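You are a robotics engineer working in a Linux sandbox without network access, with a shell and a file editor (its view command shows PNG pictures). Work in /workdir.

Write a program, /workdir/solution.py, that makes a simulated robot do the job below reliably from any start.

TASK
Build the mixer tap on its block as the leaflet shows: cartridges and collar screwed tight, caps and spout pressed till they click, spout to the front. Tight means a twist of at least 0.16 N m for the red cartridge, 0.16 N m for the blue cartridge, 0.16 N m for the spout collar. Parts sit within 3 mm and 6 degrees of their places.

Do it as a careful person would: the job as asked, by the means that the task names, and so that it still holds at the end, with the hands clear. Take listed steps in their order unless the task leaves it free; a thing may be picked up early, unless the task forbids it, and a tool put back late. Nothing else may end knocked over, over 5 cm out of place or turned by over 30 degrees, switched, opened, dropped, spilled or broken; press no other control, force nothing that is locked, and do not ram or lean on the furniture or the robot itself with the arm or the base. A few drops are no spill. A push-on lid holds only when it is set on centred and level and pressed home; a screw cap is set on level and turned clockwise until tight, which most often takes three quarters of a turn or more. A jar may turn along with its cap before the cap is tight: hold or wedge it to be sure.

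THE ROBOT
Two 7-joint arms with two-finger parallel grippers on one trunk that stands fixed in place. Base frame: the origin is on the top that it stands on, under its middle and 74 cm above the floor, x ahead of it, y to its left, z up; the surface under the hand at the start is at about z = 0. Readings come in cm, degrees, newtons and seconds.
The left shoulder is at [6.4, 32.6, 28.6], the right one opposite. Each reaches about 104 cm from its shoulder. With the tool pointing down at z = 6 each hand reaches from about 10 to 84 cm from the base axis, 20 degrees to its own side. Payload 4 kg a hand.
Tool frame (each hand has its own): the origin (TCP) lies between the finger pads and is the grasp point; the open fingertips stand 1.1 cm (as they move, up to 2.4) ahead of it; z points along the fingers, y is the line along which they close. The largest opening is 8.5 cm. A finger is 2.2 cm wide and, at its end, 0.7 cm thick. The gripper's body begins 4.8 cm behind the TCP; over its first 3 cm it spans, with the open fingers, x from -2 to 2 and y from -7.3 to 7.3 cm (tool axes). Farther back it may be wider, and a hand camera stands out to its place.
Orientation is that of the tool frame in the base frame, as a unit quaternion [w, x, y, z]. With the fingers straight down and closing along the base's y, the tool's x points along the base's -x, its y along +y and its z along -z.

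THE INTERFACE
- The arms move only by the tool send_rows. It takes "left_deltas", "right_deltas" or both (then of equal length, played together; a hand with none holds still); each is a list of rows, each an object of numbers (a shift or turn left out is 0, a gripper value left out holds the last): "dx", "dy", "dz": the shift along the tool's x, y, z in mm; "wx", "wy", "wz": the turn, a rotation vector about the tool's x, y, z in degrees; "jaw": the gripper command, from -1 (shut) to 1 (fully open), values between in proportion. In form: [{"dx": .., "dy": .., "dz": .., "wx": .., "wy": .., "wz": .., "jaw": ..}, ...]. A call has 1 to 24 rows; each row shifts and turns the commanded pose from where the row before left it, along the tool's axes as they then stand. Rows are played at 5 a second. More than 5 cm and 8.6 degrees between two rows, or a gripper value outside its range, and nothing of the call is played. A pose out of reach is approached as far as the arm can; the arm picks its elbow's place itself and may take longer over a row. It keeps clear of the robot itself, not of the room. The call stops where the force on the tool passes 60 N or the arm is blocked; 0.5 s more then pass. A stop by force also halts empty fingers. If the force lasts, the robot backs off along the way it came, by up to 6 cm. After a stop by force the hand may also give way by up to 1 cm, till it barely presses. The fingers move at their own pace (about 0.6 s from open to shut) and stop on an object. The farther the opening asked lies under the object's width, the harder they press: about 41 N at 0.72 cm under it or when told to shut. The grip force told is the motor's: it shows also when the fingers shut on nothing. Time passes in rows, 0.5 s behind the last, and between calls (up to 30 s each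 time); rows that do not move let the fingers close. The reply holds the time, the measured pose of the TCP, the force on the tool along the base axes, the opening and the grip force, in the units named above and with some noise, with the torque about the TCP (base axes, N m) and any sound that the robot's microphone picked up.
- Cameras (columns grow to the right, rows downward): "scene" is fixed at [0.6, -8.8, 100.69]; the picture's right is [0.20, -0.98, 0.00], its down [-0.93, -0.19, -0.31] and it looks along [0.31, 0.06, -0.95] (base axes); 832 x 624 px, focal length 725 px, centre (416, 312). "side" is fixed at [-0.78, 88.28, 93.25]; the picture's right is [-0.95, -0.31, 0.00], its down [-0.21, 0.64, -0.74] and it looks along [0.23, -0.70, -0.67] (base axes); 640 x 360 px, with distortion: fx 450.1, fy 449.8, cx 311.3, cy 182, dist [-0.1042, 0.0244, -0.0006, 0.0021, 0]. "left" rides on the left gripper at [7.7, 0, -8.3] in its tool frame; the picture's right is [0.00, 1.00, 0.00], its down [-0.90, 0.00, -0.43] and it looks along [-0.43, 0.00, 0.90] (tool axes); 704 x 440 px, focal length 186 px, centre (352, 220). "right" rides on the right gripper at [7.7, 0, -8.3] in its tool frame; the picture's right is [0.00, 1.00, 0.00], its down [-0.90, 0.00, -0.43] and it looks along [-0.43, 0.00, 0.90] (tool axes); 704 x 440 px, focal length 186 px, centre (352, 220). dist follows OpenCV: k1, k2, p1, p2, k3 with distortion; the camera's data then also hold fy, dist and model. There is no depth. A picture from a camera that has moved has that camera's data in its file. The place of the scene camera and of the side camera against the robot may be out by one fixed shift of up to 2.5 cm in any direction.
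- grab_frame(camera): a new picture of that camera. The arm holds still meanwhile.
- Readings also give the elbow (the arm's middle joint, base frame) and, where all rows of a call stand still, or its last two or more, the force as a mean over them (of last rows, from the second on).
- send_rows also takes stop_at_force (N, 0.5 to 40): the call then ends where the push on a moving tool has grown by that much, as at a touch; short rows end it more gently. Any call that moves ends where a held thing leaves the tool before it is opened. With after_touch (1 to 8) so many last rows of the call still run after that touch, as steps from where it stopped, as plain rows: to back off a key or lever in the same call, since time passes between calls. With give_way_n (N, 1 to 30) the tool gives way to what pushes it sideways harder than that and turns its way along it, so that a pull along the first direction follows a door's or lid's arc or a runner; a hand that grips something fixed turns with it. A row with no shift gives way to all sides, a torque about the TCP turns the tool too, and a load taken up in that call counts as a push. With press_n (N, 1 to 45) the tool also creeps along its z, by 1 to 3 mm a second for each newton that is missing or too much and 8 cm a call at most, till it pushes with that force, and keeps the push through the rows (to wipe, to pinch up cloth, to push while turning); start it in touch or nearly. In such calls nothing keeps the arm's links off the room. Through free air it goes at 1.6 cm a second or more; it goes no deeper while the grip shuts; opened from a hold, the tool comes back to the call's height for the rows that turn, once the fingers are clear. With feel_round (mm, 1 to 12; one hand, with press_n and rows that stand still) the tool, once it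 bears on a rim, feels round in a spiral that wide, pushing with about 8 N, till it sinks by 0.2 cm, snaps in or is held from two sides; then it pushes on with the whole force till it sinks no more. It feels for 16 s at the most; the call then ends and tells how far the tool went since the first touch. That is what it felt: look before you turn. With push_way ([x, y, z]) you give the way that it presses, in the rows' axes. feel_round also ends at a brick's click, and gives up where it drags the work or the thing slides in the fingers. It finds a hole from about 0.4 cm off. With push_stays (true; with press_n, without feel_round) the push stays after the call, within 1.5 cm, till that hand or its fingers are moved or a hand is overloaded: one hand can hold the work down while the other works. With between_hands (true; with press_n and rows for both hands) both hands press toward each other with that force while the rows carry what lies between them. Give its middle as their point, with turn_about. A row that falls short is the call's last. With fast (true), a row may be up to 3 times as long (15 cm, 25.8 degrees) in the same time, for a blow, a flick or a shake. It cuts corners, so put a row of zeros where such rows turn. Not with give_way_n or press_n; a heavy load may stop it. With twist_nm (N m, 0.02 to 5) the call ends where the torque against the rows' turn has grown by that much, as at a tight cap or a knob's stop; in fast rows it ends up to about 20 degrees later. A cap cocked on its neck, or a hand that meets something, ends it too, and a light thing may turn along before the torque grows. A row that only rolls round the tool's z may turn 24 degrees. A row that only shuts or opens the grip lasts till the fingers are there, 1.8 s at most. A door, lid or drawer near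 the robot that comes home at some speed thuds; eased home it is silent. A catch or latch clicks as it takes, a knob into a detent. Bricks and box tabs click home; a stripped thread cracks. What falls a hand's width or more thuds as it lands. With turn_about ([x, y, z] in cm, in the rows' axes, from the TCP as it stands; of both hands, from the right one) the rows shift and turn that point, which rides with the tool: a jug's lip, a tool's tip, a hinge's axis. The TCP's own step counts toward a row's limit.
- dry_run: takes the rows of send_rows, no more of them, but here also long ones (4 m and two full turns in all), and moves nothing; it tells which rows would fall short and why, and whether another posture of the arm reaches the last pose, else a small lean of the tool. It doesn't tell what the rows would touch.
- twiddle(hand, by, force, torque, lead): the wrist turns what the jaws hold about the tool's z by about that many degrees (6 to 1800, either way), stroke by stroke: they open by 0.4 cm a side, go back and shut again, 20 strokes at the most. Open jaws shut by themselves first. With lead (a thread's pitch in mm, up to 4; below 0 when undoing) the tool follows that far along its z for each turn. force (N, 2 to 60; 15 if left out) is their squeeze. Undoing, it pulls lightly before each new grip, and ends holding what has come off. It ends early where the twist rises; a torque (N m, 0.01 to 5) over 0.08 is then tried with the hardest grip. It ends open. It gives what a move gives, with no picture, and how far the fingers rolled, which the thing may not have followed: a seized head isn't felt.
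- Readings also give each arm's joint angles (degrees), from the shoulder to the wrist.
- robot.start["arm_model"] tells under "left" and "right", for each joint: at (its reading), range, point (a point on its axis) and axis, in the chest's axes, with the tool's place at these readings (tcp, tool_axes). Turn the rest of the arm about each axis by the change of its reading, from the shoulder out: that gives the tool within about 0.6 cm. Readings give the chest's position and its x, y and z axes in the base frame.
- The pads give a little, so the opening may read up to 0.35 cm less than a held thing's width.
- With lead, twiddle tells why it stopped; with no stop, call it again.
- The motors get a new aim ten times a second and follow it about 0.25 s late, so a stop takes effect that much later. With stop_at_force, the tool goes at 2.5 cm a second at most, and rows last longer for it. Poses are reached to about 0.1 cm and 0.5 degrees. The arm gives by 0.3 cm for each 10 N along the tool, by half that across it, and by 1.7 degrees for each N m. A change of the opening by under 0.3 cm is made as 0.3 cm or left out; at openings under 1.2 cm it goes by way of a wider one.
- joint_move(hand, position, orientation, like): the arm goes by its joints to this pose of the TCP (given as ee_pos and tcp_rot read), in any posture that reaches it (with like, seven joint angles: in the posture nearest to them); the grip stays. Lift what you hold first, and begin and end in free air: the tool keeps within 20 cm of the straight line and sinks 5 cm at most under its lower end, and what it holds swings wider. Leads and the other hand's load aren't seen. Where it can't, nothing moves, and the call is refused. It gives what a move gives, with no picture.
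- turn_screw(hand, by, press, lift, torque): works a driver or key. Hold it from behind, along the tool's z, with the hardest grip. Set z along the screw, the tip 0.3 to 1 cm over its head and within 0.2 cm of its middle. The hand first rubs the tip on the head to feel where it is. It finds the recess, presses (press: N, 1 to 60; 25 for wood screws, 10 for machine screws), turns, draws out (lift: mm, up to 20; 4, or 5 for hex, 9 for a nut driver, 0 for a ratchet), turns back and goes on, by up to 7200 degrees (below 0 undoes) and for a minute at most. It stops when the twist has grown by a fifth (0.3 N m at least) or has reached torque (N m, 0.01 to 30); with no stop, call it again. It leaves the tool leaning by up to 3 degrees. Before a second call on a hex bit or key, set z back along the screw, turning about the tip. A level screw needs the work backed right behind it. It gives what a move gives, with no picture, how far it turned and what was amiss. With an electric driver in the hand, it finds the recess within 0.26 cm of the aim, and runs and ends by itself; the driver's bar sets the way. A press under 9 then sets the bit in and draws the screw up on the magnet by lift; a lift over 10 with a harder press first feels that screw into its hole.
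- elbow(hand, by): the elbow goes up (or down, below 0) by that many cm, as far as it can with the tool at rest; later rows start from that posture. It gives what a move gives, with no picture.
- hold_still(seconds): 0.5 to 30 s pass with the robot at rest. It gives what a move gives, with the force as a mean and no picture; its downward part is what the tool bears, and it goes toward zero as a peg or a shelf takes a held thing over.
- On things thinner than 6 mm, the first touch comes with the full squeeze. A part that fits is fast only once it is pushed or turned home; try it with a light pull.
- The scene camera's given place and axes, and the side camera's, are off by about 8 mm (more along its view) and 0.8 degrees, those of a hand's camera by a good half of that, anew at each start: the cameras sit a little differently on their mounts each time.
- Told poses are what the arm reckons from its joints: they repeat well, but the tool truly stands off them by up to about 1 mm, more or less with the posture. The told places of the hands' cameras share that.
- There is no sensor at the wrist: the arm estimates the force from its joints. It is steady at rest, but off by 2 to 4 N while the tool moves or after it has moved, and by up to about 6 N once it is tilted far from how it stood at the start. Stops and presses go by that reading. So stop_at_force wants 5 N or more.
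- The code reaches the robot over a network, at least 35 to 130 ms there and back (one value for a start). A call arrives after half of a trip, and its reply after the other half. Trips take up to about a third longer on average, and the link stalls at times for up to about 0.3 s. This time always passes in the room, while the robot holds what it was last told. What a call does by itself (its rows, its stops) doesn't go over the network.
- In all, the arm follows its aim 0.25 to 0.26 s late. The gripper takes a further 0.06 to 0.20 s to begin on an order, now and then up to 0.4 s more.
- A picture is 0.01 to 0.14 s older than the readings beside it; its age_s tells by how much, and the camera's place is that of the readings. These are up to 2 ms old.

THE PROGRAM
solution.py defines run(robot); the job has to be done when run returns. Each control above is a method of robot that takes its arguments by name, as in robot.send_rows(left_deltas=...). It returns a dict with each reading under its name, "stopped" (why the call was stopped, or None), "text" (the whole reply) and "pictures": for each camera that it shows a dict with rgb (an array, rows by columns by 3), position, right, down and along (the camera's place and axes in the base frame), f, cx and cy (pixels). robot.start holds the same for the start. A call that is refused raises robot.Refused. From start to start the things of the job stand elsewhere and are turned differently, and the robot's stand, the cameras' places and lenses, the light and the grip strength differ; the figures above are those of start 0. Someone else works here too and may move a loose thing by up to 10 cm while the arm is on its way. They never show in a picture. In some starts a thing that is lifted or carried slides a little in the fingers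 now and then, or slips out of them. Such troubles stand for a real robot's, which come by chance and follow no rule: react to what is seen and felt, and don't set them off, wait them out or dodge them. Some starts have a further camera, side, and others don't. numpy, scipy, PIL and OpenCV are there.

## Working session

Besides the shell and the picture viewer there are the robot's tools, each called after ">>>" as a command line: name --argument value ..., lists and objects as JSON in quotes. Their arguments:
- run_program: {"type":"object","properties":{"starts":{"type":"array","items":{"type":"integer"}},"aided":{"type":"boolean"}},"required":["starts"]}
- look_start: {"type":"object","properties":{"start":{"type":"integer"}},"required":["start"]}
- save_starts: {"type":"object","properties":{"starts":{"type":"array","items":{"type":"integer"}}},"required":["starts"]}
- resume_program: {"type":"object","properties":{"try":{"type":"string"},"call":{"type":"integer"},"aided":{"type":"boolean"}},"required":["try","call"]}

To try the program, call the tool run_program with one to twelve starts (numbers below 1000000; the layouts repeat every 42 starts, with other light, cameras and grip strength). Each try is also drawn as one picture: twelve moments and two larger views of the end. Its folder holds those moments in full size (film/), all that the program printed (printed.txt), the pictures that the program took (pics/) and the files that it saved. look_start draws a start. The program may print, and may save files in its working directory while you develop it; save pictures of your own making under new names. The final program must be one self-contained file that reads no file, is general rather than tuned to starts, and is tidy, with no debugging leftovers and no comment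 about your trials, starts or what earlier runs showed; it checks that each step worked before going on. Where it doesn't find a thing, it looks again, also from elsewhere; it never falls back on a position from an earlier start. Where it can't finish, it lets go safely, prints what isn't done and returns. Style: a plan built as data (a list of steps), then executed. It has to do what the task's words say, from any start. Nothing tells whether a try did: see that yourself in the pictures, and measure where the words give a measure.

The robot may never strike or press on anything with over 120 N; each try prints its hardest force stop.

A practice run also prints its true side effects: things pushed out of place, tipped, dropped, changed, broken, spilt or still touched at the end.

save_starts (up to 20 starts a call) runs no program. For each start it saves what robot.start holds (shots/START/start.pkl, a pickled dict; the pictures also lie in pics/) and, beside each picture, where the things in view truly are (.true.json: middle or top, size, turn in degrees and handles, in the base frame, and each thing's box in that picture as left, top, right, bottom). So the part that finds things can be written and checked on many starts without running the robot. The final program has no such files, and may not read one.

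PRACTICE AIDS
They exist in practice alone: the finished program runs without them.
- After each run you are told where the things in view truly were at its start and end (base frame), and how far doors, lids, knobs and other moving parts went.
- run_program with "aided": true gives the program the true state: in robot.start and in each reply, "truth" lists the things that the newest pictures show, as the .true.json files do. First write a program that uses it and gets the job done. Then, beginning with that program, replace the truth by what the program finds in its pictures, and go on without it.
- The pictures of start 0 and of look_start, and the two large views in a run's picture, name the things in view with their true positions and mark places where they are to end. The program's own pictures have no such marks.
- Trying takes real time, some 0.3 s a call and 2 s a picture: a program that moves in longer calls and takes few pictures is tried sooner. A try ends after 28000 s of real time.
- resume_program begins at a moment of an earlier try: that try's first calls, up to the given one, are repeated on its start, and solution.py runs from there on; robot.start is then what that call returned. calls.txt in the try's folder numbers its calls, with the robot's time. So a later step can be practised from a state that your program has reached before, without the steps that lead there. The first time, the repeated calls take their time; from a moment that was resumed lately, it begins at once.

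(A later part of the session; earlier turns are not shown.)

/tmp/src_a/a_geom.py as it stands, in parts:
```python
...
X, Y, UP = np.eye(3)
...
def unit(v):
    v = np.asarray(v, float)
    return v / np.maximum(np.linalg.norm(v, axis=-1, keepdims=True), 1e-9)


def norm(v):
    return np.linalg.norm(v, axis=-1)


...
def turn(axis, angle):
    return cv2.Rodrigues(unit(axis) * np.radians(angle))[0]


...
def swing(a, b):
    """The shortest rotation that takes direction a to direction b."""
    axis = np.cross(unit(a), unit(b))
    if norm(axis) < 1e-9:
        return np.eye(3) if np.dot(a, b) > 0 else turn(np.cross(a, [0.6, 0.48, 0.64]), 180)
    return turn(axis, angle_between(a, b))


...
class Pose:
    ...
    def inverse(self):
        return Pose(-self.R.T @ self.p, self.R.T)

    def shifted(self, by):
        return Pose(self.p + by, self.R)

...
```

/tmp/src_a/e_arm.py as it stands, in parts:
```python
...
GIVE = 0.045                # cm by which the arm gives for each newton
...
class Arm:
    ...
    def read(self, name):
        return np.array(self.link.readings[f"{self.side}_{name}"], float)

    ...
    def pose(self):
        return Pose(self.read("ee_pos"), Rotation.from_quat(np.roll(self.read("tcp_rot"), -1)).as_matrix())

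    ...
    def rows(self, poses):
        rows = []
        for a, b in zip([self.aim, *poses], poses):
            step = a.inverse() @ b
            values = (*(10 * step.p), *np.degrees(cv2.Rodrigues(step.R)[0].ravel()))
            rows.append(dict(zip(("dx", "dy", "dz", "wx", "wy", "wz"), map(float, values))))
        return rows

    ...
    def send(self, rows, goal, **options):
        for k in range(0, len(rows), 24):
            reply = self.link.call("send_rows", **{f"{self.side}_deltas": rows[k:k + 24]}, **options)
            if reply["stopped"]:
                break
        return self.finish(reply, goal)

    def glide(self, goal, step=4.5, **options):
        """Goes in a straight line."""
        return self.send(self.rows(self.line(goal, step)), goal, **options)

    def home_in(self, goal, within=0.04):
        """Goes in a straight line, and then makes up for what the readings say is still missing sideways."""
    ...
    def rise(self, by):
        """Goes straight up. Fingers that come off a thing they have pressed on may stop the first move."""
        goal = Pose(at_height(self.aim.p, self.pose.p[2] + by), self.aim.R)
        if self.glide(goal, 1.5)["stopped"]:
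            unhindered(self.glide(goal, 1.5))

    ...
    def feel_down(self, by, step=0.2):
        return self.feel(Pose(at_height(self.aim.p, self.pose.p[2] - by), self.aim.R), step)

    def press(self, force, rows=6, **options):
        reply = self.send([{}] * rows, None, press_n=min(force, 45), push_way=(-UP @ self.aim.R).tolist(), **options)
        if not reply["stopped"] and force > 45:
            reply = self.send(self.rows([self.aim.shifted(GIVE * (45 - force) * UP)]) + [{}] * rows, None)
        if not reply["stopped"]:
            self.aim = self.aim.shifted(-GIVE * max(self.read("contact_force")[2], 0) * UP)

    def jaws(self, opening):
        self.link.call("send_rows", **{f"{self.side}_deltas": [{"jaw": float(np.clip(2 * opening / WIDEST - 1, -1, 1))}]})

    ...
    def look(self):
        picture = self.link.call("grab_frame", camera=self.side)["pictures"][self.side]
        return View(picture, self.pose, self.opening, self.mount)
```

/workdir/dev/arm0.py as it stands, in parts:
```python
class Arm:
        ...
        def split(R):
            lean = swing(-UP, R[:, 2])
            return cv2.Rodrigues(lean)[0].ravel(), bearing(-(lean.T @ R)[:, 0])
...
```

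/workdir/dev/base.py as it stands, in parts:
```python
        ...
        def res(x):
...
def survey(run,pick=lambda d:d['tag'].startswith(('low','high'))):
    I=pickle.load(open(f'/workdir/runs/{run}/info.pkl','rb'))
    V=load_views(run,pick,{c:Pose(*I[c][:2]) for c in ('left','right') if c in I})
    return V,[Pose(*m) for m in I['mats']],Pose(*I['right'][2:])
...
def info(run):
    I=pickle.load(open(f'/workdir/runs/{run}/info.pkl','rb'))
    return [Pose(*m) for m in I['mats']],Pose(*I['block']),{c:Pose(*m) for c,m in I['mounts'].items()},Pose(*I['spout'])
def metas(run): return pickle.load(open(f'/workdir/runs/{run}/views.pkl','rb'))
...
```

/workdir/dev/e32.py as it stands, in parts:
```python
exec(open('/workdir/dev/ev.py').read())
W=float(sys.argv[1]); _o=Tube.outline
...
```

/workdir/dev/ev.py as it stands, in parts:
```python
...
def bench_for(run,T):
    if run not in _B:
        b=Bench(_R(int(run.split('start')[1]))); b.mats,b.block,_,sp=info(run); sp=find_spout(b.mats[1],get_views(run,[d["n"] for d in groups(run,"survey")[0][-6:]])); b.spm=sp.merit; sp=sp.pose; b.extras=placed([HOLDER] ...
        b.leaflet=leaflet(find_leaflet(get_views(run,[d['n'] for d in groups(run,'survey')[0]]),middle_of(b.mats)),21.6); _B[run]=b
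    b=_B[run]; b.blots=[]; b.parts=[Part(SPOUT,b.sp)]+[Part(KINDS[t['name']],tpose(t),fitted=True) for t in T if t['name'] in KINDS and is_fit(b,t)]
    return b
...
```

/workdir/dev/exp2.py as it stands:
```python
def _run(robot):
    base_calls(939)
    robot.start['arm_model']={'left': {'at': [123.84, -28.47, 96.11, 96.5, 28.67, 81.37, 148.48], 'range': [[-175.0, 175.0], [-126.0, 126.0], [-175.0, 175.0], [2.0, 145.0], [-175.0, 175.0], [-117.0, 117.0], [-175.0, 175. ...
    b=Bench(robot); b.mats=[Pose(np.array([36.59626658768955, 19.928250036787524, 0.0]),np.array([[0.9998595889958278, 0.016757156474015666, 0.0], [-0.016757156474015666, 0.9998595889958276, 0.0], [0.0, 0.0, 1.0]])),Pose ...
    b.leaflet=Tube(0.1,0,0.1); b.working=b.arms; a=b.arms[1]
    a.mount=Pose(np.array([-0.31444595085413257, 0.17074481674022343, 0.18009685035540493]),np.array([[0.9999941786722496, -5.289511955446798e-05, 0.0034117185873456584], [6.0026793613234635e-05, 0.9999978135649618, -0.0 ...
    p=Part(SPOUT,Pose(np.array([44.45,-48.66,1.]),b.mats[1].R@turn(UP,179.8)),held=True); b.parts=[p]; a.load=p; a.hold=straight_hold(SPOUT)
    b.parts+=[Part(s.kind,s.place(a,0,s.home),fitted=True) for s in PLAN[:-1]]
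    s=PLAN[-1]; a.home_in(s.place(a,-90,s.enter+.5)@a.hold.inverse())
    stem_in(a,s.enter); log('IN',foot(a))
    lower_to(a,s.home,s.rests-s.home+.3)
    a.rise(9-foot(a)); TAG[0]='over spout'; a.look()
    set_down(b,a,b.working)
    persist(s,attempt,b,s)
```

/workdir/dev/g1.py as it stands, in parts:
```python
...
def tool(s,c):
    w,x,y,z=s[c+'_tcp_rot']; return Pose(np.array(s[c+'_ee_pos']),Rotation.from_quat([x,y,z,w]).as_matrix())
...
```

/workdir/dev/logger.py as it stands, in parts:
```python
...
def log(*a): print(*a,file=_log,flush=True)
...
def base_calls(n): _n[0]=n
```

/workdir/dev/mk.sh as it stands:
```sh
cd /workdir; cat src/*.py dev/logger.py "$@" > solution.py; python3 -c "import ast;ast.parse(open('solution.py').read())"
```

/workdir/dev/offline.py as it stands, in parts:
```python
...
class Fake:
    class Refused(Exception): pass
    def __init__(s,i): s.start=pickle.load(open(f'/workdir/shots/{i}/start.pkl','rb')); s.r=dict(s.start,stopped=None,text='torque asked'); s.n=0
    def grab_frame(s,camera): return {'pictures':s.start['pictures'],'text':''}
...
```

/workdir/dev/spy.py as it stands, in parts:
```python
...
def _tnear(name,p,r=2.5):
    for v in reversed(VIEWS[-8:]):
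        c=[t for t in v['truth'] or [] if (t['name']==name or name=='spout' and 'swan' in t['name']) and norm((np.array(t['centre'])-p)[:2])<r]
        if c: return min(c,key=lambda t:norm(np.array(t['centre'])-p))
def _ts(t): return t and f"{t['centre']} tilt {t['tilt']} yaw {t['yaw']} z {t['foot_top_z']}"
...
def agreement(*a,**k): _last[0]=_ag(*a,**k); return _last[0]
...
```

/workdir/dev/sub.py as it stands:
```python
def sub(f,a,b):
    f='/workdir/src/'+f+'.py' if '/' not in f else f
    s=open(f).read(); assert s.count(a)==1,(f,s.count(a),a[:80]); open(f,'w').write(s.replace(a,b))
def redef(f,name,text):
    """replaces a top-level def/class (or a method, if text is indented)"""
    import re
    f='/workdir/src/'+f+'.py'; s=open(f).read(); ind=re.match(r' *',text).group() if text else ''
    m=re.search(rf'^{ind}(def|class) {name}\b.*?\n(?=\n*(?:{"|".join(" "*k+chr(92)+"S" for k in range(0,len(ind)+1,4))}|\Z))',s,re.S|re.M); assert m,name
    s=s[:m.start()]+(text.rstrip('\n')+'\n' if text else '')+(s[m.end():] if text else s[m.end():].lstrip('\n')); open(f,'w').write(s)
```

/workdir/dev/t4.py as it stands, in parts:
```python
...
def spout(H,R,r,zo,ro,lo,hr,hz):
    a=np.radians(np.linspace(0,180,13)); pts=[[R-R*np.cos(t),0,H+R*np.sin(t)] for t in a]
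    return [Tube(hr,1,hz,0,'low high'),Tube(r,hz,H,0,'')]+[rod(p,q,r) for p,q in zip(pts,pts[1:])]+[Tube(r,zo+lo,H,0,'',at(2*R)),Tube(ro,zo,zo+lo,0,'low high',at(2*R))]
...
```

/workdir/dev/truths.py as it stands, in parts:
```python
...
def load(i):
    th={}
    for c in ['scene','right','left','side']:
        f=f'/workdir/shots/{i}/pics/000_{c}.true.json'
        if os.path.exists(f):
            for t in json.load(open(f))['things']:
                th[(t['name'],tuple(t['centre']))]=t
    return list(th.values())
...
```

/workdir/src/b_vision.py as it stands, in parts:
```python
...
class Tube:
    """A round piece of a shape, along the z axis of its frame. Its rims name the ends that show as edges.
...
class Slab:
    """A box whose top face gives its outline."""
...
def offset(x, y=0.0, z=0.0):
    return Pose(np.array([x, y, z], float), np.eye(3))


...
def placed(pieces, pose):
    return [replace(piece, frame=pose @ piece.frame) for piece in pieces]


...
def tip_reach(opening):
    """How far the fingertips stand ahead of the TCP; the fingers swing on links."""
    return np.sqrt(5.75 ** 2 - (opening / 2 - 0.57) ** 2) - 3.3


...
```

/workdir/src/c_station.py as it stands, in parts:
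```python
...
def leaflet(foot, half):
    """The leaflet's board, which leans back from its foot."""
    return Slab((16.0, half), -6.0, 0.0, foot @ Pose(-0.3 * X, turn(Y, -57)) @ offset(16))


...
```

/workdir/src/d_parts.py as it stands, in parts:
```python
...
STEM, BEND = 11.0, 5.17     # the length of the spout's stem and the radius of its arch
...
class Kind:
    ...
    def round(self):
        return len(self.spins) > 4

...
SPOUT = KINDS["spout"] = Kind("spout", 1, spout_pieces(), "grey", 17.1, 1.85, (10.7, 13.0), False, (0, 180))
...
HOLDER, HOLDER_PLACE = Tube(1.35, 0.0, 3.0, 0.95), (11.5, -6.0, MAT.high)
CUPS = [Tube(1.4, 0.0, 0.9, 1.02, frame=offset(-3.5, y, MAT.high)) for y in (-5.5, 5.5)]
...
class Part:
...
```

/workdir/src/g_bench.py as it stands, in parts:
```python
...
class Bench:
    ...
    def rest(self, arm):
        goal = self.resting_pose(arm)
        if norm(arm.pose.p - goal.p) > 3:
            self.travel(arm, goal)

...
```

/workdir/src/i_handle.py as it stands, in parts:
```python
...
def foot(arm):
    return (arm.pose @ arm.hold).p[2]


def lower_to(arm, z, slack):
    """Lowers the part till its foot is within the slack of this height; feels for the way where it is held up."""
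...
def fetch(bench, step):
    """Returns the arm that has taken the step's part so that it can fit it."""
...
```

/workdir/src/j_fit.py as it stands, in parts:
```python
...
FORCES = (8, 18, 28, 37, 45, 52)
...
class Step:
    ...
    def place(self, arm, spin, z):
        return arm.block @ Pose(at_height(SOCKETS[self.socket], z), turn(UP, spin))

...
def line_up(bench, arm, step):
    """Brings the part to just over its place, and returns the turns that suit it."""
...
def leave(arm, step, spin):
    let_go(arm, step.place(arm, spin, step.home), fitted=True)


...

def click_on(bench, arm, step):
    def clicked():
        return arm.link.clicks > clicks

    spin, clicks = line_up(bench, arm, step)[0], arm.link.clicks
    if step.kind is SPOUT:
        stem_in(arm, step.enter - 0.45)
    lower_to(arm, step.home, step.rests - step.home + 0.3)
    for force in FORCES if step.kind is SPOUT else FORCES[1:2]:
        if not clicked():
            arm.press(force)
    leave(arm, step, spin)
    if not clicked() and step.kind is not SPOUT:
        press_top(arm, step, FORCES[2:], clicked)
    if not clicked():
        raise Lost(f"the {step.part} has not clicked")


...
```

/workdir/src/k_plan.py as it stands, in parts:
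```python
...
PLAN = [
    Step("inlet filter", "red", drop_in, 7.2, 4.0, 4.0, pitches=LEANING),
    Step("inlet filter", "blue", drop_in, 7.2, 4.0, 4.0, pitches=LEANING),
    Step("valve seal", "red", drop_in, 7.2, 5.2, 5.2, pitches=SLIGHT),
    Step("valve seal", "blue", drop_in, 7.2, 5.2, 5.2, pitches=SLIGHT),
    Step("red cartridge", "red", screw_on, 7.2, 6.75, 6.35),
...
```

```bash
cd /workdir && grep -n "^784\b" runs/041_start29/calls.txt | cut -c1-150; cat > dev/mkres.py <<'EOF'
# usage: mkres.py run:call:steps_done ...  -> dev/res.py (rebuilds the bench for resume_program)
exec(open('/workdir/dev/ev.py').read())
import base64,re
S={}
for a in sys.argv[1:]:
    run,call,done=a.split(':'); b=bench_for(run,[]); I=pickle.load(open(f'/workdir/runs/{run}/info.pkl','rb')); i=int(run.split('start')[1])
    d=[d for d in metas(run) if d['n']<=int(call)][-1]; I['key']=(d['cam'],d['tool'][0])
    I.update(call=int(call),done=int(done),leaflet=(b.leaflet.frame.p,b.leaflet.frame.R),model=pickle.load(open(f'/workdir/shots/{i}/start.pkl','rb'))['arm_model']); S[run]=I
open('/workdir/dev/res.py','w').write(f'''
import base64
_S=pickle.loads(base64.b64decode({base64.b64encode(pickle.dumps(S))!r}))
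def resumed(robot):
    I=min(_S.values(),key=lambda I:norm(np.array(robot.start[I['key'][0]+'_ee_pos'])-I['key'][1])); base_calls(I['call']); robot.start['arm_model']=I['model']
    b=Bench(robot); LINK[0]=b.link; b.mats=[Pose(*m) for m in I['mats']]; b.block=Pose(*I['block']); b.leaflet=Slab((16.0,21.6),-6.0,0.0,Pose(*I['leaflet']))
    b.working=[a for a in b.arms if a.side in I['mounts']]
    for a in b.working: a.mount,a.block=Pose(*I['mounts'][a.side]),b.block
    b.extras=[replace(HOLDER,frame=b.mats[1]@offset(*HOLDER_PLACE)),*(placed([c],m)[0] for c,m in zip(CUPS,b.mats))]
    b.parts=[Part(SPOUT,Pose(*I['spout']),1.5)]+[Part(s.kind,s.place(a,0,s.home),fitted=True) for s in PLAN[:I['done']]]
    pickle.dump(I,open('info.pkl','wb'))
    return b
''')
EOF
python3 dev/mkres.py 041_start26:967:15 041_start29:784:15 041_start31:913:15 041_start32:811:15
cat > /tmp/p.py <<'EOF'
exec(open('/workdir/dev/sub.py').read())
redef('e_arm','press','''    def press(self, force, rows=6, way=-UP, **options):
        reply = self.send([{}] * rows, None, press_n=min(force, 45), push_way=(way @ self.aim.R).tolist(), **options)
        if not reply["stopped"] and force > 45:
            reply = self.send(self.rows([self.aim.shifted(GIVE * (force - 45) * way)]) + [{}] * rows, None)
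        if not reply["stopped"]:
            self.aim = self.aim.shifted(GIVE * max(self.read("contact_force")[2], 0) * way)
''')
sub('j_fit','''def click_on(bench''','''def press_arch(arm, spout, enough):
    """Presses on the top of the spout's arch, toward its socket so that the stem does not jam there."""
    crown = spout([BEND, 0, SPOUT.height])
    arm.jaws(0.8)
    arm.home_in(Pose(crown + (tip_reach(0.8) + 1.5) * UP, swing(arm.aim.axis, -UP) @ arm.aim.R))
    for force in FORCES[1:] if arm.feel_down(2.6) else ():
        arm.press(force, way=unit(spout(2 * UP) - crown))
        if enough():
            break
    arm.rise(4)


def click_on(bench''')
EOF
python3 /tmp/p.py
cat > dev/exp3.py <<'EOF'
def _meas(a,V):
    angs=np.arange(-6,16,0.2); H=[a.hold@offset(0,0,11.8)@Pose(0*UP,turn(Y,x))@offset(0,0,-11.8) for x in angs]; foot_=[Tube(0.9,0,0.5,0,'low')]
    S=np.array([[agreement(foot_,v.tool@h,[v],spacing=.08) for h in H] for v in V]); log('MEAS',[(round(angs[s.argmax()],1),round(s.max(),2)) for s in S].__repr__().replace('np.float64',''),'all',angs[S.sum(0).argmax()].round(1),S.mean(0).max().round(2),_ts(_tnear('spout',a.pose.p,9)))
    return H[S.sum(0).argmax()]
def _views(a,s,tag):
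    V=[]; TAG[0]=tag
    for dx,dy,h in ((-8,0,3),(-4,0,3),(0,2.5,3),(8,0,3),(0,0,4.5),(0,0,3),(0,0,1.5),(0,0,.6)):
        a.glide(s.place(a,-90,s.enter+h)@offset(dx,dy)@a.hold.inverse(),1.5); V.append(a.look())
    return V
def _run(robot):
    b=resumed(robot); s=PLAN[-1]; a=fetch(b,s); line_up(b,a,s); a.rise(2.5)
    _meas(a,_views(a,s,'A'))
    for k in range(3):
        a.home_in(s.place(a,-90,s.enter+.6)@offset(-.5)@a.hold.inverse(),.1); a.feel_down(1); a.rise(.7)
    a.rise(2.5); a.hold=_meas(a,_views(a,s,'B')); a.rise(2.5)
    a.hold=_meas(a,_views(a,s,'C'))
    a.home_in(s.place(a,-90,s.enter+.5)@a.hold.inverse()); a.feel_down(3,.12); log('FOOT',foot(a))
    if foot(a)<6.9:
        lower_to(a,s.home,s.rests-s.home+.3); c=a.link.clicks; leave(a,s,-90)
        press_arch(a,s.place(a,-90,s.rests),lambda:a.link.clicks>c); log('CLICKED',a.link.clicks>c); b.rest(a); a.link.call('grab_frame',camera='scene'); log(_ts(_tnear('spout',b.block.p,9)))
EOF
sh dev/mk.sh dev/spy.py dev/res.py dev/exp3.py
```

```text
784:784 1555.0 s grab_frame
```

>>> resume_program --try "041_start32" --call 811 --aided true

```text
start 32: the program ran to its end; ended at 1667 s after 110 calls; force stops 0; side effects: mixer spout is still touched; picture: runs/042_start32/film.png
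truly, at the start (base frame, cm): mixer body middle [27.3, -14.4, 3.6], turned 48.0 degrees; inlet filter middle [20.5, 14.2, 0.9], turned 87.0 degrees; valve seal middle [26.6, 6.6, 0.5], turned 92.0 degrees; chrome shroud middle [37.0, 19.6, 3.8], turned 5.0 degrees; cross handle middle [41.2, 12.3, 1.9], turned -91.0 degrees; inlet filter middle [33.6, -42.1, 1.6], turned -73.0 degrees; valve seal middle [50.0, -32.7, 0.5], turned 29.0 degrees; chrome shroud middle [28.8, -50.0, 3.8], turned -78.0 degrees; cross handle middle [41.4, -41.9, 1.9], turned -69.0 degrees; spout seal middle [52.0, 15.9, 1.1], turned 88.0 degrees; spout bush middle [41.2, 27.4, 1.3], turned -138.0 degrees; red cartridge middle [33.2, 11.6, 4.0], turned 89.0 degrees; red index cap middle [27.1, 24.0, 1.7], turned -19.0 degrees; blue cartridge middle [31.3, -36.8, 4.0], turned 88.0 degrees; blue index cap middle [23.3, -47.4, 1.7], turned 88.0 degrees; spout collar middle [47.8, 21.4, 2.0], turned 89.0 degrees
truly, at the end (base frame, cm): mixer body middle [27.3, -14.4, 3.6], turned 48.0 degrees; inlet filter middle [33.4, -7.8, 4.6], turned 47.0 degrees; valve seal middle [33.3, -7.8, 5.7], turned 87.0 degrees; chrome shroud middle [21.3, -21.1, 6.8], turned -47.0 degrees; cross handle middle [21.3, -21.1, 10.5], turned -132.0 degrees; inlet filter middle [21.3, -21.2, 4.6], turned -42.0 degrees; valve seal middle [21.2, -21.2, 5.7], turned -151.0 degrees; chrome shroud middle [33.4, -7.8, 6.8], turned 1.0 degrees; cross handle middle [33.3, -7.8, 10.5], turned 48.0 degrees; spout seal middle [27.2, -14.5, 4.5], turned -144.0 degrees; spout bush middle [27.3, -14.5, 5.8], turned -73.0 degrees; red cartridge middle [21.3, -21.1, 9.3], turned 149.0 degrees; red index cap middle [21.3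, -21.1, 12.1], turned -51.0 degrees; blue cartridge middle [33.3, -7.8, 9.3], turned -141.0 degrees; blue index cap middle [33.3, -7.8, 12.1], turned -64.0 degrees; spout collar middle [27.3, -14.4, 6.4], turned 47.0 degrees
```

```bash
cd /workdir && ls && ls runs | tail -20 && grep "MEAS\|FOOT\|CLICKED\|TROUBLE\|CRASH" runs/042_start32/log.txt | head -40; cat dev/exp3.py
```

```text
data
dev
pics
runs
shots
solution.py
src
start0
037_start70
038_start11
038_start8
038_start84
038_start86
039_start42
039_start44
039_start50
039_start53
040_start13
040_start19
040_start24
040_start25
041_start26
041_start27
041_start29
041_start30
041_start31
041_start32
042_start32
MEAS [((0.6), (0.74)), ((0.6), (0.5)), ((0.2), (0.53)), ((0.0), (0.58)), ((5.6), (0.48)), ((4.4), (0.48)), ((2.8), (0.53)), ((1.8), (0.35))] all 0.2 0.4 None
MEAS [((0.8), (0.76)), ((1.0), (0.52)), ((0.4), (0.56)), ((0.2), (0.53)), ((6.2), (0.49)), ((4.4), (0.52)), ((2.8), (0.33)), ((1.8), (0.31))] all 0.8 0.39 None
MEAS [((0.0), (0.76)), ((0.4), (0.49)), ((-0.2), (0.49)), ((-0.6), (0.54)), ((7.0), (0.4)), ((4.4), (0.53)), ((2.6), (0.5)), ((1.6), (0.35))] all 0.0 0.37 None
FOOT 5.559738485860695
CLICKED True
def _meas(a,V):
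    angs=np.arange(-6,16,0.2); H=[a.hold@offset(0,0,11.8)@Pose(0*UP,turn(Y,x))@offset(0,0,-11.8) for x in angs]; foot_=[Tube(0.9,0,0.5,0,'low')]
    S=np.array([[agreement(foot_,v.tool@h,[v],spacing=.08) for h in H] for v in V]); log('MEAS',[(round(angs[s.argmax()],1),round(s.max(),2)) for s in S].__repr__().replace('np.float64',''),'all',angs[S.sum(0).argmax()].round(1),S.mean(0).max().round(2),_ts(_tnear('spout',a.pose.p,9)))
    return H[S.sum(0).argmax()]
def _views(a,s,tag):
    V=[]; TAG[0]=tag
    for dx,dy,h in ((-8,0,3),(-4,0,3),(0,2.5,3),(8,0,3),(0,0,4.5),(0,0,3),(0,0,1.5),(0,0,.6)):
        a.glide(s.place(a,-90,s.enter+h)@offset(dx,dy)@a.hold.inverse(),1.5); V.append(a.look())
    return V
def _run(robot):
    b=resumed(robot); s=PLAN[-1]; a=fetch(b,s); line_up(b,a,s); a.rise(2.5)
    _meas(a,_views(a,s,'A'))
    for k in range(3):
        a.home_in(s.place(a,-90,s.enter+.6)@offset(-.5)@a.hold.inverse(),.1); a.feel_down(1); a.rise(.7)
    a.rise(2.5); a.hold=_meas(a,_views(a,s,'B')); a.rise(2.5)
    a.hold=_meas(a,_views(a,s,'C'))
    a.home_in(s.place(a,-90,s.enter+.5)@a.hold.inverse()); a.feel_down(3,.12); log('FOOT',foot(a))
    if foot(a)<6.9:
        lower_to(a,s.home,s.rests-s.home+.3); c=a.link.clicks; leave(a,s,-90)
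        press_arch(a,s.place(a,-90,s.rests),lambda:a.link.clicks>c); log('CLICKED',a.link.clicks>c); b.rest(a); a.link.call('grab_frame',camera='scene'); log(_ts(_tnear('spout',b.block.p,9)))
```

```bash
cd /workdir && cat src/j_fit.py src/k_plan.py
```

```text
# ----------------------------------------------------------------------------------------------
# Fitting parts
# ----------------------------------------------------------------------------------------------

LEAD, TIGHT = 1.5, 0.35     # the threads' pitch in mm, and the twist in N m that they are given
FORCES = (8, 18, 28, 37, 45, 52)


@dataclass
class Step:
    part: str
    socket: str
    fit: callable
    enter: float          # the height of the part's foot as it first meets what it goes into or onto,
    rests: float          # when it has gone as far as it goes by itself,
    home: float           # and when it is in place
    spins: tuple = ANY    # the turns against the block in which it may end
    pitches: tuple = (0,)

    def __str__(self):
        return f"{self.part} ({self.socket} socket)"

    @property
    def kind(self):
        return KINDS[self.part]

    @property
    def top(self):
        """The height at which the fingertips bear on the fitted part, or on the rim above it."""
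        return max(self.home + (2.72 if self.kind.pieces is CARTRIDGE else self.kind.height), SOCKETS[self.socket][2])

    def place(self, arm, spin, z):
        return arm.block @ Pose(at_height(SOCKETS[self.socket], z), turn(UP, spin))

    def deepest(self, hold):
        """How low the part's foot can be brought before the fingertips would meet the socket's rim."""
        tips = hold.inverse()([[x, 0, tip_reach(self.kind.width)] for x in (-1.1, 1.1)])[:, 2].min()
        return max(self.home, SOCKETS[self.socket][2] + 0.1 - tips) if self.kind.width < 3.4 else self.home


def seats(bench, arm, step, hold):
    """The turns in which the arm has room to fit a part so held. For a thread: the turns of a whole stroke, in order."""
    low, balls, rim = step.deepest(hold), hand_balls(step.kind.width + 2), arm.block(SOCKETS[step.socket])
    solids = [solid for solid in bench.solids(arm) if isinstance(solid, Slab) or not around(rim, 3)(solid.frame.p)]
    tools = [step.place(arm, spin, low) @ hold.inverse() for spin in step.spins]
    found = []
    for spin, tool, room in zip(step.spins, tools, hand_gaps(tools, balls, near(solids, rim, 40))):
        angles = arm.posture(tool)
        if angles is None or angles[2] and step.fit is screw_on:
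            continue
        if (room > 0.3 and arm.posture(tool.shifted((step.enter - low + 7) * UP)) is not None
                and gaps(arm_balls(arm, angles, WRIST), solids).min() > 1):
            found.append((angles[6], spin, room))
    if step.fit is not screw_on:
        return [spin for roll, spin, room in sorted(found, key=lambda seat: abs(seat[0] - arm.angles[6]) / 90 + abs(seat[0]) / 120 - min(seat[2], 2))]
    found.sort()
    strokes = [found[k:k + count] for count in range(16, 5, -1) for k in range(len(found) - count + 1)
               if found[k + count - 1][0] - found[k][0] < 10 * count - 5]
    return [spin for _, spin, _ in min(strokes, key=lambda stroke: abs(stroke[0][0] + stroke[-1][0]) - 400 * len(stroke), default=[])]


def check_hold(arm, view):
    """Sees that the part still sits between the fingers as it was taken."""
    kind, pose, (x, y, _) = arm.load.kind, view.tool @ arm.hold, view.tool.R.T
    places, shifts = pose.p - np.outer(np.arange(0, min(kind.height, 3.5), 0.25), UP), np.outer(np.arange(-1.2, 1.21, 0.04), x)
    scores = scan(kind.pieces, [view], places, np.tile(pose.R, (len(places), 1, 1)), shifts, spacing=0.15)
    scores[0, norm(shifts) < 0.25] *= 1.5
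    slid, cell = np.unravel_index(scores.argmax(), scores.shape)
    found = refine(kind.pieces, Pose(places[slid] + shifts[cell], pose.R), [view], [[*0.15 * x, 0, 0, 0], [*0.03 * y, 0, 0, 0], [0, 0, 0, *y]])
    if slid or norm(found.p - pose.p) > 0.27 or agreement(kind.pieces, found, [view]) < 0.13:
        raise Trouble(f"the {kind.name} has slid in the fingers")


def check_socket(bench, arm, step, view):
    """Follows the block, which may have crept under the work on it or been moved."""
    fitted = [piece for part in bench.parts if part.fitted for piece in part.pieces]
    screens = placed(arm.load.kind.pieces, view.tool @ arm.hold) + placed(BODY[1:2], arm.block) + fitted
    block = refine(MARKS, arm.block, [view], (0.2, 0.2, 0, 0, 0, 0.3), screens)
    if agreement(MARKS, block, [view], screens) < 0.25 or norm(block.p - arm.block.p) > 0.35:
        bench.follow_block(arm)
        return False
    rim = offset(*arm.block(SOCKETS[step.socket]))
    if not near(fitted, rim.p + 0.2 * UP, 0.4):
        found = refine([RINGS[step.socket]], rim, [view], (0.2, 0.2, 0, 0, 0, 0), screens, spacing=0.1)
        arm.block = arm.block.shifted(0.5 * (found.p - rim.p))
    return True


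def line_up(bench, arm, step):
    """Brings the part to just over its place, and returns the turns that suit it."""
    for _ in range(3):
        spins = seats(bench, arm, step, arm.hold)
        if not spins:
            break
        bench.go(arm, step.place(arm, spins[0], step.enter + 3) @ arm.hold.inverse())
        view = arm.look()
        if step.kind is not SPOUT:
            check_hold(arm, view)
        if check_socket(bench, arm, step, view):
            unhindered(arm.home_in(step.place(arm, spins[0], step.enter + 0.5) @ arm.hold.inverse()))
            return spins
    raise Trouble(f"the {step.part} can't be brought over its place")


def leave(arm, step, spin):
    let_go(arm, step.place(arm, spin, step.home), fitted=True)


def press_top(arm, step, forces, enough=None, tips=1.2):
    """Presses on the fitted part with the fingertips, harder each time till that is enough; tells whether the part is down."""
    def excess():
        return arm.pose.p[2] - tip_reach(tips) - step.top

    arm.jaws(tips)
    over = at_height(arm.block(SOCKETS[step.socket]), step.top + tip_reach(tips) + step.rests - step.home + 1.5)
    arm.home_in(Pose(over, swing(arm.aim.axis, -UP) @ arm.aim.R))
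    arm.feel_down(excess() + 0.4, 0.25)
    for force in forces if excess() > -0.3 else ():
        arm.press(force)
        if enough() if enough else excess() < 0.08:
            break
    down = -0.3 < excess() < 0.2
    arm.rise(4)
    return down


def lies_in_bore(bench, arm, step):
    """Whether the step's part shows at its depth in the socket. The look also pins the socket down."""
    rim = arm.block(SOCKETS[step.socket])
    views = [view for side in (-2.4, 2.4) for view in bench.look_from([arm], rim + side * arm.block.R[:, 1] + 11 * UP, rim, (0, -15, -30))]
    ring = refine([RINGS[step.socket]], offset(*rim), views, (0.2, 0.2, 0.1, 0, 0, 0), spacing=0.1)
    screens, arm.block = placed([RINGS[step.socket]], ring), arm.block.shifted(0.8 * at_height(ring.p - rim, 0))
    pose = refine(step.kind.pieces, ring.shifted((step.home - rim[2]) * UP), views, (0.1, 0.1, 0.05, 0, 0, 0), screens, (2, 1.5, 1))
    coloured = step.kind.paint in HUES
    return paint_score(step.kind, pose, views, screens) > 0 if coloured else agreement(step.kind.pieces, pose, views, screens) > 0.27


def settles(bench, arm, step):
    """Whether the step's part lies in the bore, if need be after a tap on the mouth."""
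    if lies_in_bore(bench, arm, step):
        return True
    hold = straight_hold(step.kind)
    for spin in seats(bench, arm, step, hold)[:1]:
        bench.go(arm, step.place(arm, spin, step.enter + 3) @ hold.inverse())
        press_top(arm, step, FORCES[:2], tips=step.kind.width - 1.3)
    return lies_in_bore(bench, arm, step)


def enters(arm, step, spin):
    """Lowers the part into the mouth bit by bit and keeps it centred; tells whether it gets there without bearing on the rim."""
    forces = []
    for z in (step.enter + 0.28, *np.linspace(step.enter + 0.12, max(step.deepest(arm.hold), step.enter - 0.27), 6)):
        goal = step.place(arm, spin, z) @ arm.hold.inverse()
        unhindered(arm.glide(Pose(at_height(arm.aim.p + 0.5 * (goal.p - arm.pose.p), goal.p[2]), goal.R)))
        forces.append(arm.read("contact_force")[2])
        if forces[-1] > max(forces[:3]) + 1.6:
            return False
    return True


def drop_in(bench, arm, step):
    """Starts the part in the bore and lets it sink. It would cock if let go on the rim, so one that stays up is lifted off again."""
    spin, part = line_up(bench, arm, step)[0], arm.load
    if not enters(arm, step, spin):
        raise Trouble(f"the {step.part} does not go into the bore")
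    arm.jaws(step.kind.width + 0.8)
    arm.shut_on(step.kind)
    if arm.gripping:
        raise Trouble(f"the {step.part} has stayed on the rim")
    leave(arm, step, spin)
    if not settles(bench, arm, step):
        bench.parts.remove(part)
        raise (Trouble if turns_up(bench, step.kind, part.pose.p, SURE) else Lost)(f"the {step.part} does not lie in its socket")


def press_on(bench, arm, step):
    spin = line_up(bench, arm, step)[0]
    lower_to(arm, step.rests - 0.05, 0.35)
    leave(arm, step, spin)
    if not press_top(arm, step, FORCES):
        raise Lost(f"the {step.part} does not go home")


def press_arch(arm, spout, enough):
    """Presses on the top of the spout's arch, toward its socket so that the stem does not jam there."""
    crown = spout([BEND, 0, SPOUT.height])
    arm.jaws(0.8)
    arm.home_in(Pose(crown + (tip_reach(0.8) + 1.5) * UP, swing(arm.aim.axis, -UP) @ arm.aim.R))
    for force in FORCES[1:] if arm.feel_down(2.6) else ():
        arm.press(force, way=unit(spout(2 * UP) - crown))
        if enough():
            break
    arm.rise(4)


def click_on(bench, arm, step):
    def clicked():
        return arm.link.clicks > clicks

    spin, clicks = line_up(bench, arm, step)[0], arm.link.clicks
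    if step.kind is SPOUT:
        stem_in(arm, step.enter - 0.45)
    lower_to(arm, step.home, step.rests - step.home + 0.3)
    for force in FORCES if step.kind is SPOUT else FORCES[1:2]:
        if not clicked():
            arm.press(force)
    leave(arm, step, spin)
    if not clicked() and step.kind is not SPOUT:
        press_top(arm, step, FORCES[2:], clicked)
    if not clicked():
        raise Lost(f"the {step.part} has not clicked")


def screw_on(bench, arm, step):
    """Turns the part down stroke by stroke, till a fresh grip too finds it tight."""
    spins = line_up(bench, arm, step)
    lower_to(arm, step.home, step.rests - step.home + 0.2)
    start, stroke, tight = arm.aim, 10 * (len(spins) - 1), 0
    for _ in range(2200 // stroke):
        reply = arm.finish(arm.link.call("twiddle", hand=arm.side, by=stroke, torque=TIGHT, lead=LEAD))
        tight = tight + 1 if "torque asked" in reply["text"] else 0
        arm.roll(wrap(bearing(arm.aim.R[:, 0]) - bearing(start.R[:, 0]) + 90) - 90)
        arm.glide(Pose(at_height(start.p, arm.aim.p[2]), start.R))
        if tight == 2:
            break
    leave(arm, step, 0)
    if tight < 2 or not press_top(arm, step, FORCES[:1]):
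        raise Lost(f"the {step.part} does not screw down")


# ----------------------------------------------------------------------------------------------
# The plan
# ----------------------------------------------------------------------------------------------

SQUARE, FRONT, SLIGHT, LEANING = (0, 90, 180, 270), (-90,), (0, 10, -10), (0, 10, -10, 20, -20)
PLAN = [
    Step("inlet filter", "red", drop_in, 7.2, 4.0, 4.0, pitches=LEANING),
    Step("inlet filter", "blue", drop_in, 7.2, 4.0, 4.0, pitches=LEANING),
    Step("valve seal", "red", drop_in, 7.2, 5.2, 5.2, pitches=SLIGHT),
    Step("valve seal", "blue", drop_in, 7.2, 5.2, 5.2, pitches=SLIGHT),
    Step("red cartridge", "red", screw_on, 7.2, 6.75, 6.35),
    Step("blue cartridge", "blue", screw_on, 7.2, 6.75, 6.35),
    Step("chrome shroud", "red", press_on, 12.2, 4.0, 4.0),
    Step("chrome shroud", "blue", press_on, 12.2, 4.0, 4.0),
    Step("cross handle", "red", press_on, 12.2, 9.6, 9.6, SQUARE),
    Step("cross handle", "blue", press_on, 12.2, 9.6, 9.6, SQUARE),
    Step("red index cap", "red", click_on, 12.2, 11.6, 11.4),
    Step("blue index cap", "blue", click_on, 12.2, 11.6, 11.4),
    Step("spout seal", "spout", drop_in, 6.6, 4.0, 4.0, pitches=SLIGHT),
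    Step("spout bush", "spout", press_on, 6.6, 6.25, 5.0),
    Step("spout collar", "spout", screw_on, 6.6, 5.85, 5.4),
    Step("spout", "spout", click_on, 7.3, 5.15, 4.0, FRONT, (0, 8, -8, 15, -15)),
]


def free_hands(bench):
    """After a mishap: sets down what is still held, and looks for what has fallen. Returns the arm and the place
    of a fall after which the part does not show."""
    for arm in bench.working:
        part, place = arm.load, arm.pose.p
        if part and arm.gripping:
            arm.rise(max(13.5 - foot(arm), 1) if part.kind is not SPOUT else max(9 - foot(arm), 1))
            set_down(bench, arm, bench.working)
        elif part or arm.opening > NARROW + 0.3:
            arm.load = None
            if part:
                bench.parts.remove(part)
                arm.jaws(part.kind.width + 0.8)
            arm.rise(np.clip(CEILING - place[2], 1, 9))
            arm.jaws(NARROW)
            if part and not turns_up(bench, part.kind, place):
                return arm, place
    return None, None


def attempt(bench, step):
    """A part that has fallen over its socket may have landed on it or in it."""
    arm, place = free_hands(bench)
    if arm and around(place, 4)(bench.block(SOCKETS[step.socket])):
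        if step.fit is drop_in:
            if settles(bench, arm, step):
                return bench.parts.append(Part(step.kind, step.place(arm, 0, step.home), fitted=True))
        elif retake(bench, arm, step, step.rests):
            return step.fit(bench, arm, step)
    step.fit(bench, fetch(bench, step), step)


def persist(what, action, *arguments):
    for tries_left in reversed(range(10)):
        try:
            return action(*arguments)
        except Trouble as trouble:
            if isinstance(trouble, Lost) or not tries_left:
                raise
            print(f"{what}: {trouble}; trying again")


def run(robot):
    bench, to_do = Bench(robot), list(PLAN)
    try:
        bench.find_station()
        for arm in sorted(bench.arms, key=lambda arm: middle_of(bench.mats).inverse()(arm.shoulder)[0]):
            persist("getting ready", bench.make_ready, arm)
        for arm in bench.working:
            persist("viewing the block", bench.gauge, arm)
        persist("viewing the mats", survey, bench)
        while to_do:
            persist(to_do[0], attempt, bench, to_do[0])
            to_do.pop(0)
            bench.parts = [part for part in bench.parts if part.fitted or any(step.kind is part.kind for step in to_do)]
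            bench.dead_ends.clear()
        print("The tap is built.")
    except Trouble as trouble:
        print(f"Stopped: {trouble}. Not done:", "; ".join(map(str, to_do)))
        with suppress(Trouble):
            persist("letting go", free_hands, bench)
    for arm in bench.working:
        with suppress(Trouble):
            bench.rest(arm)
```

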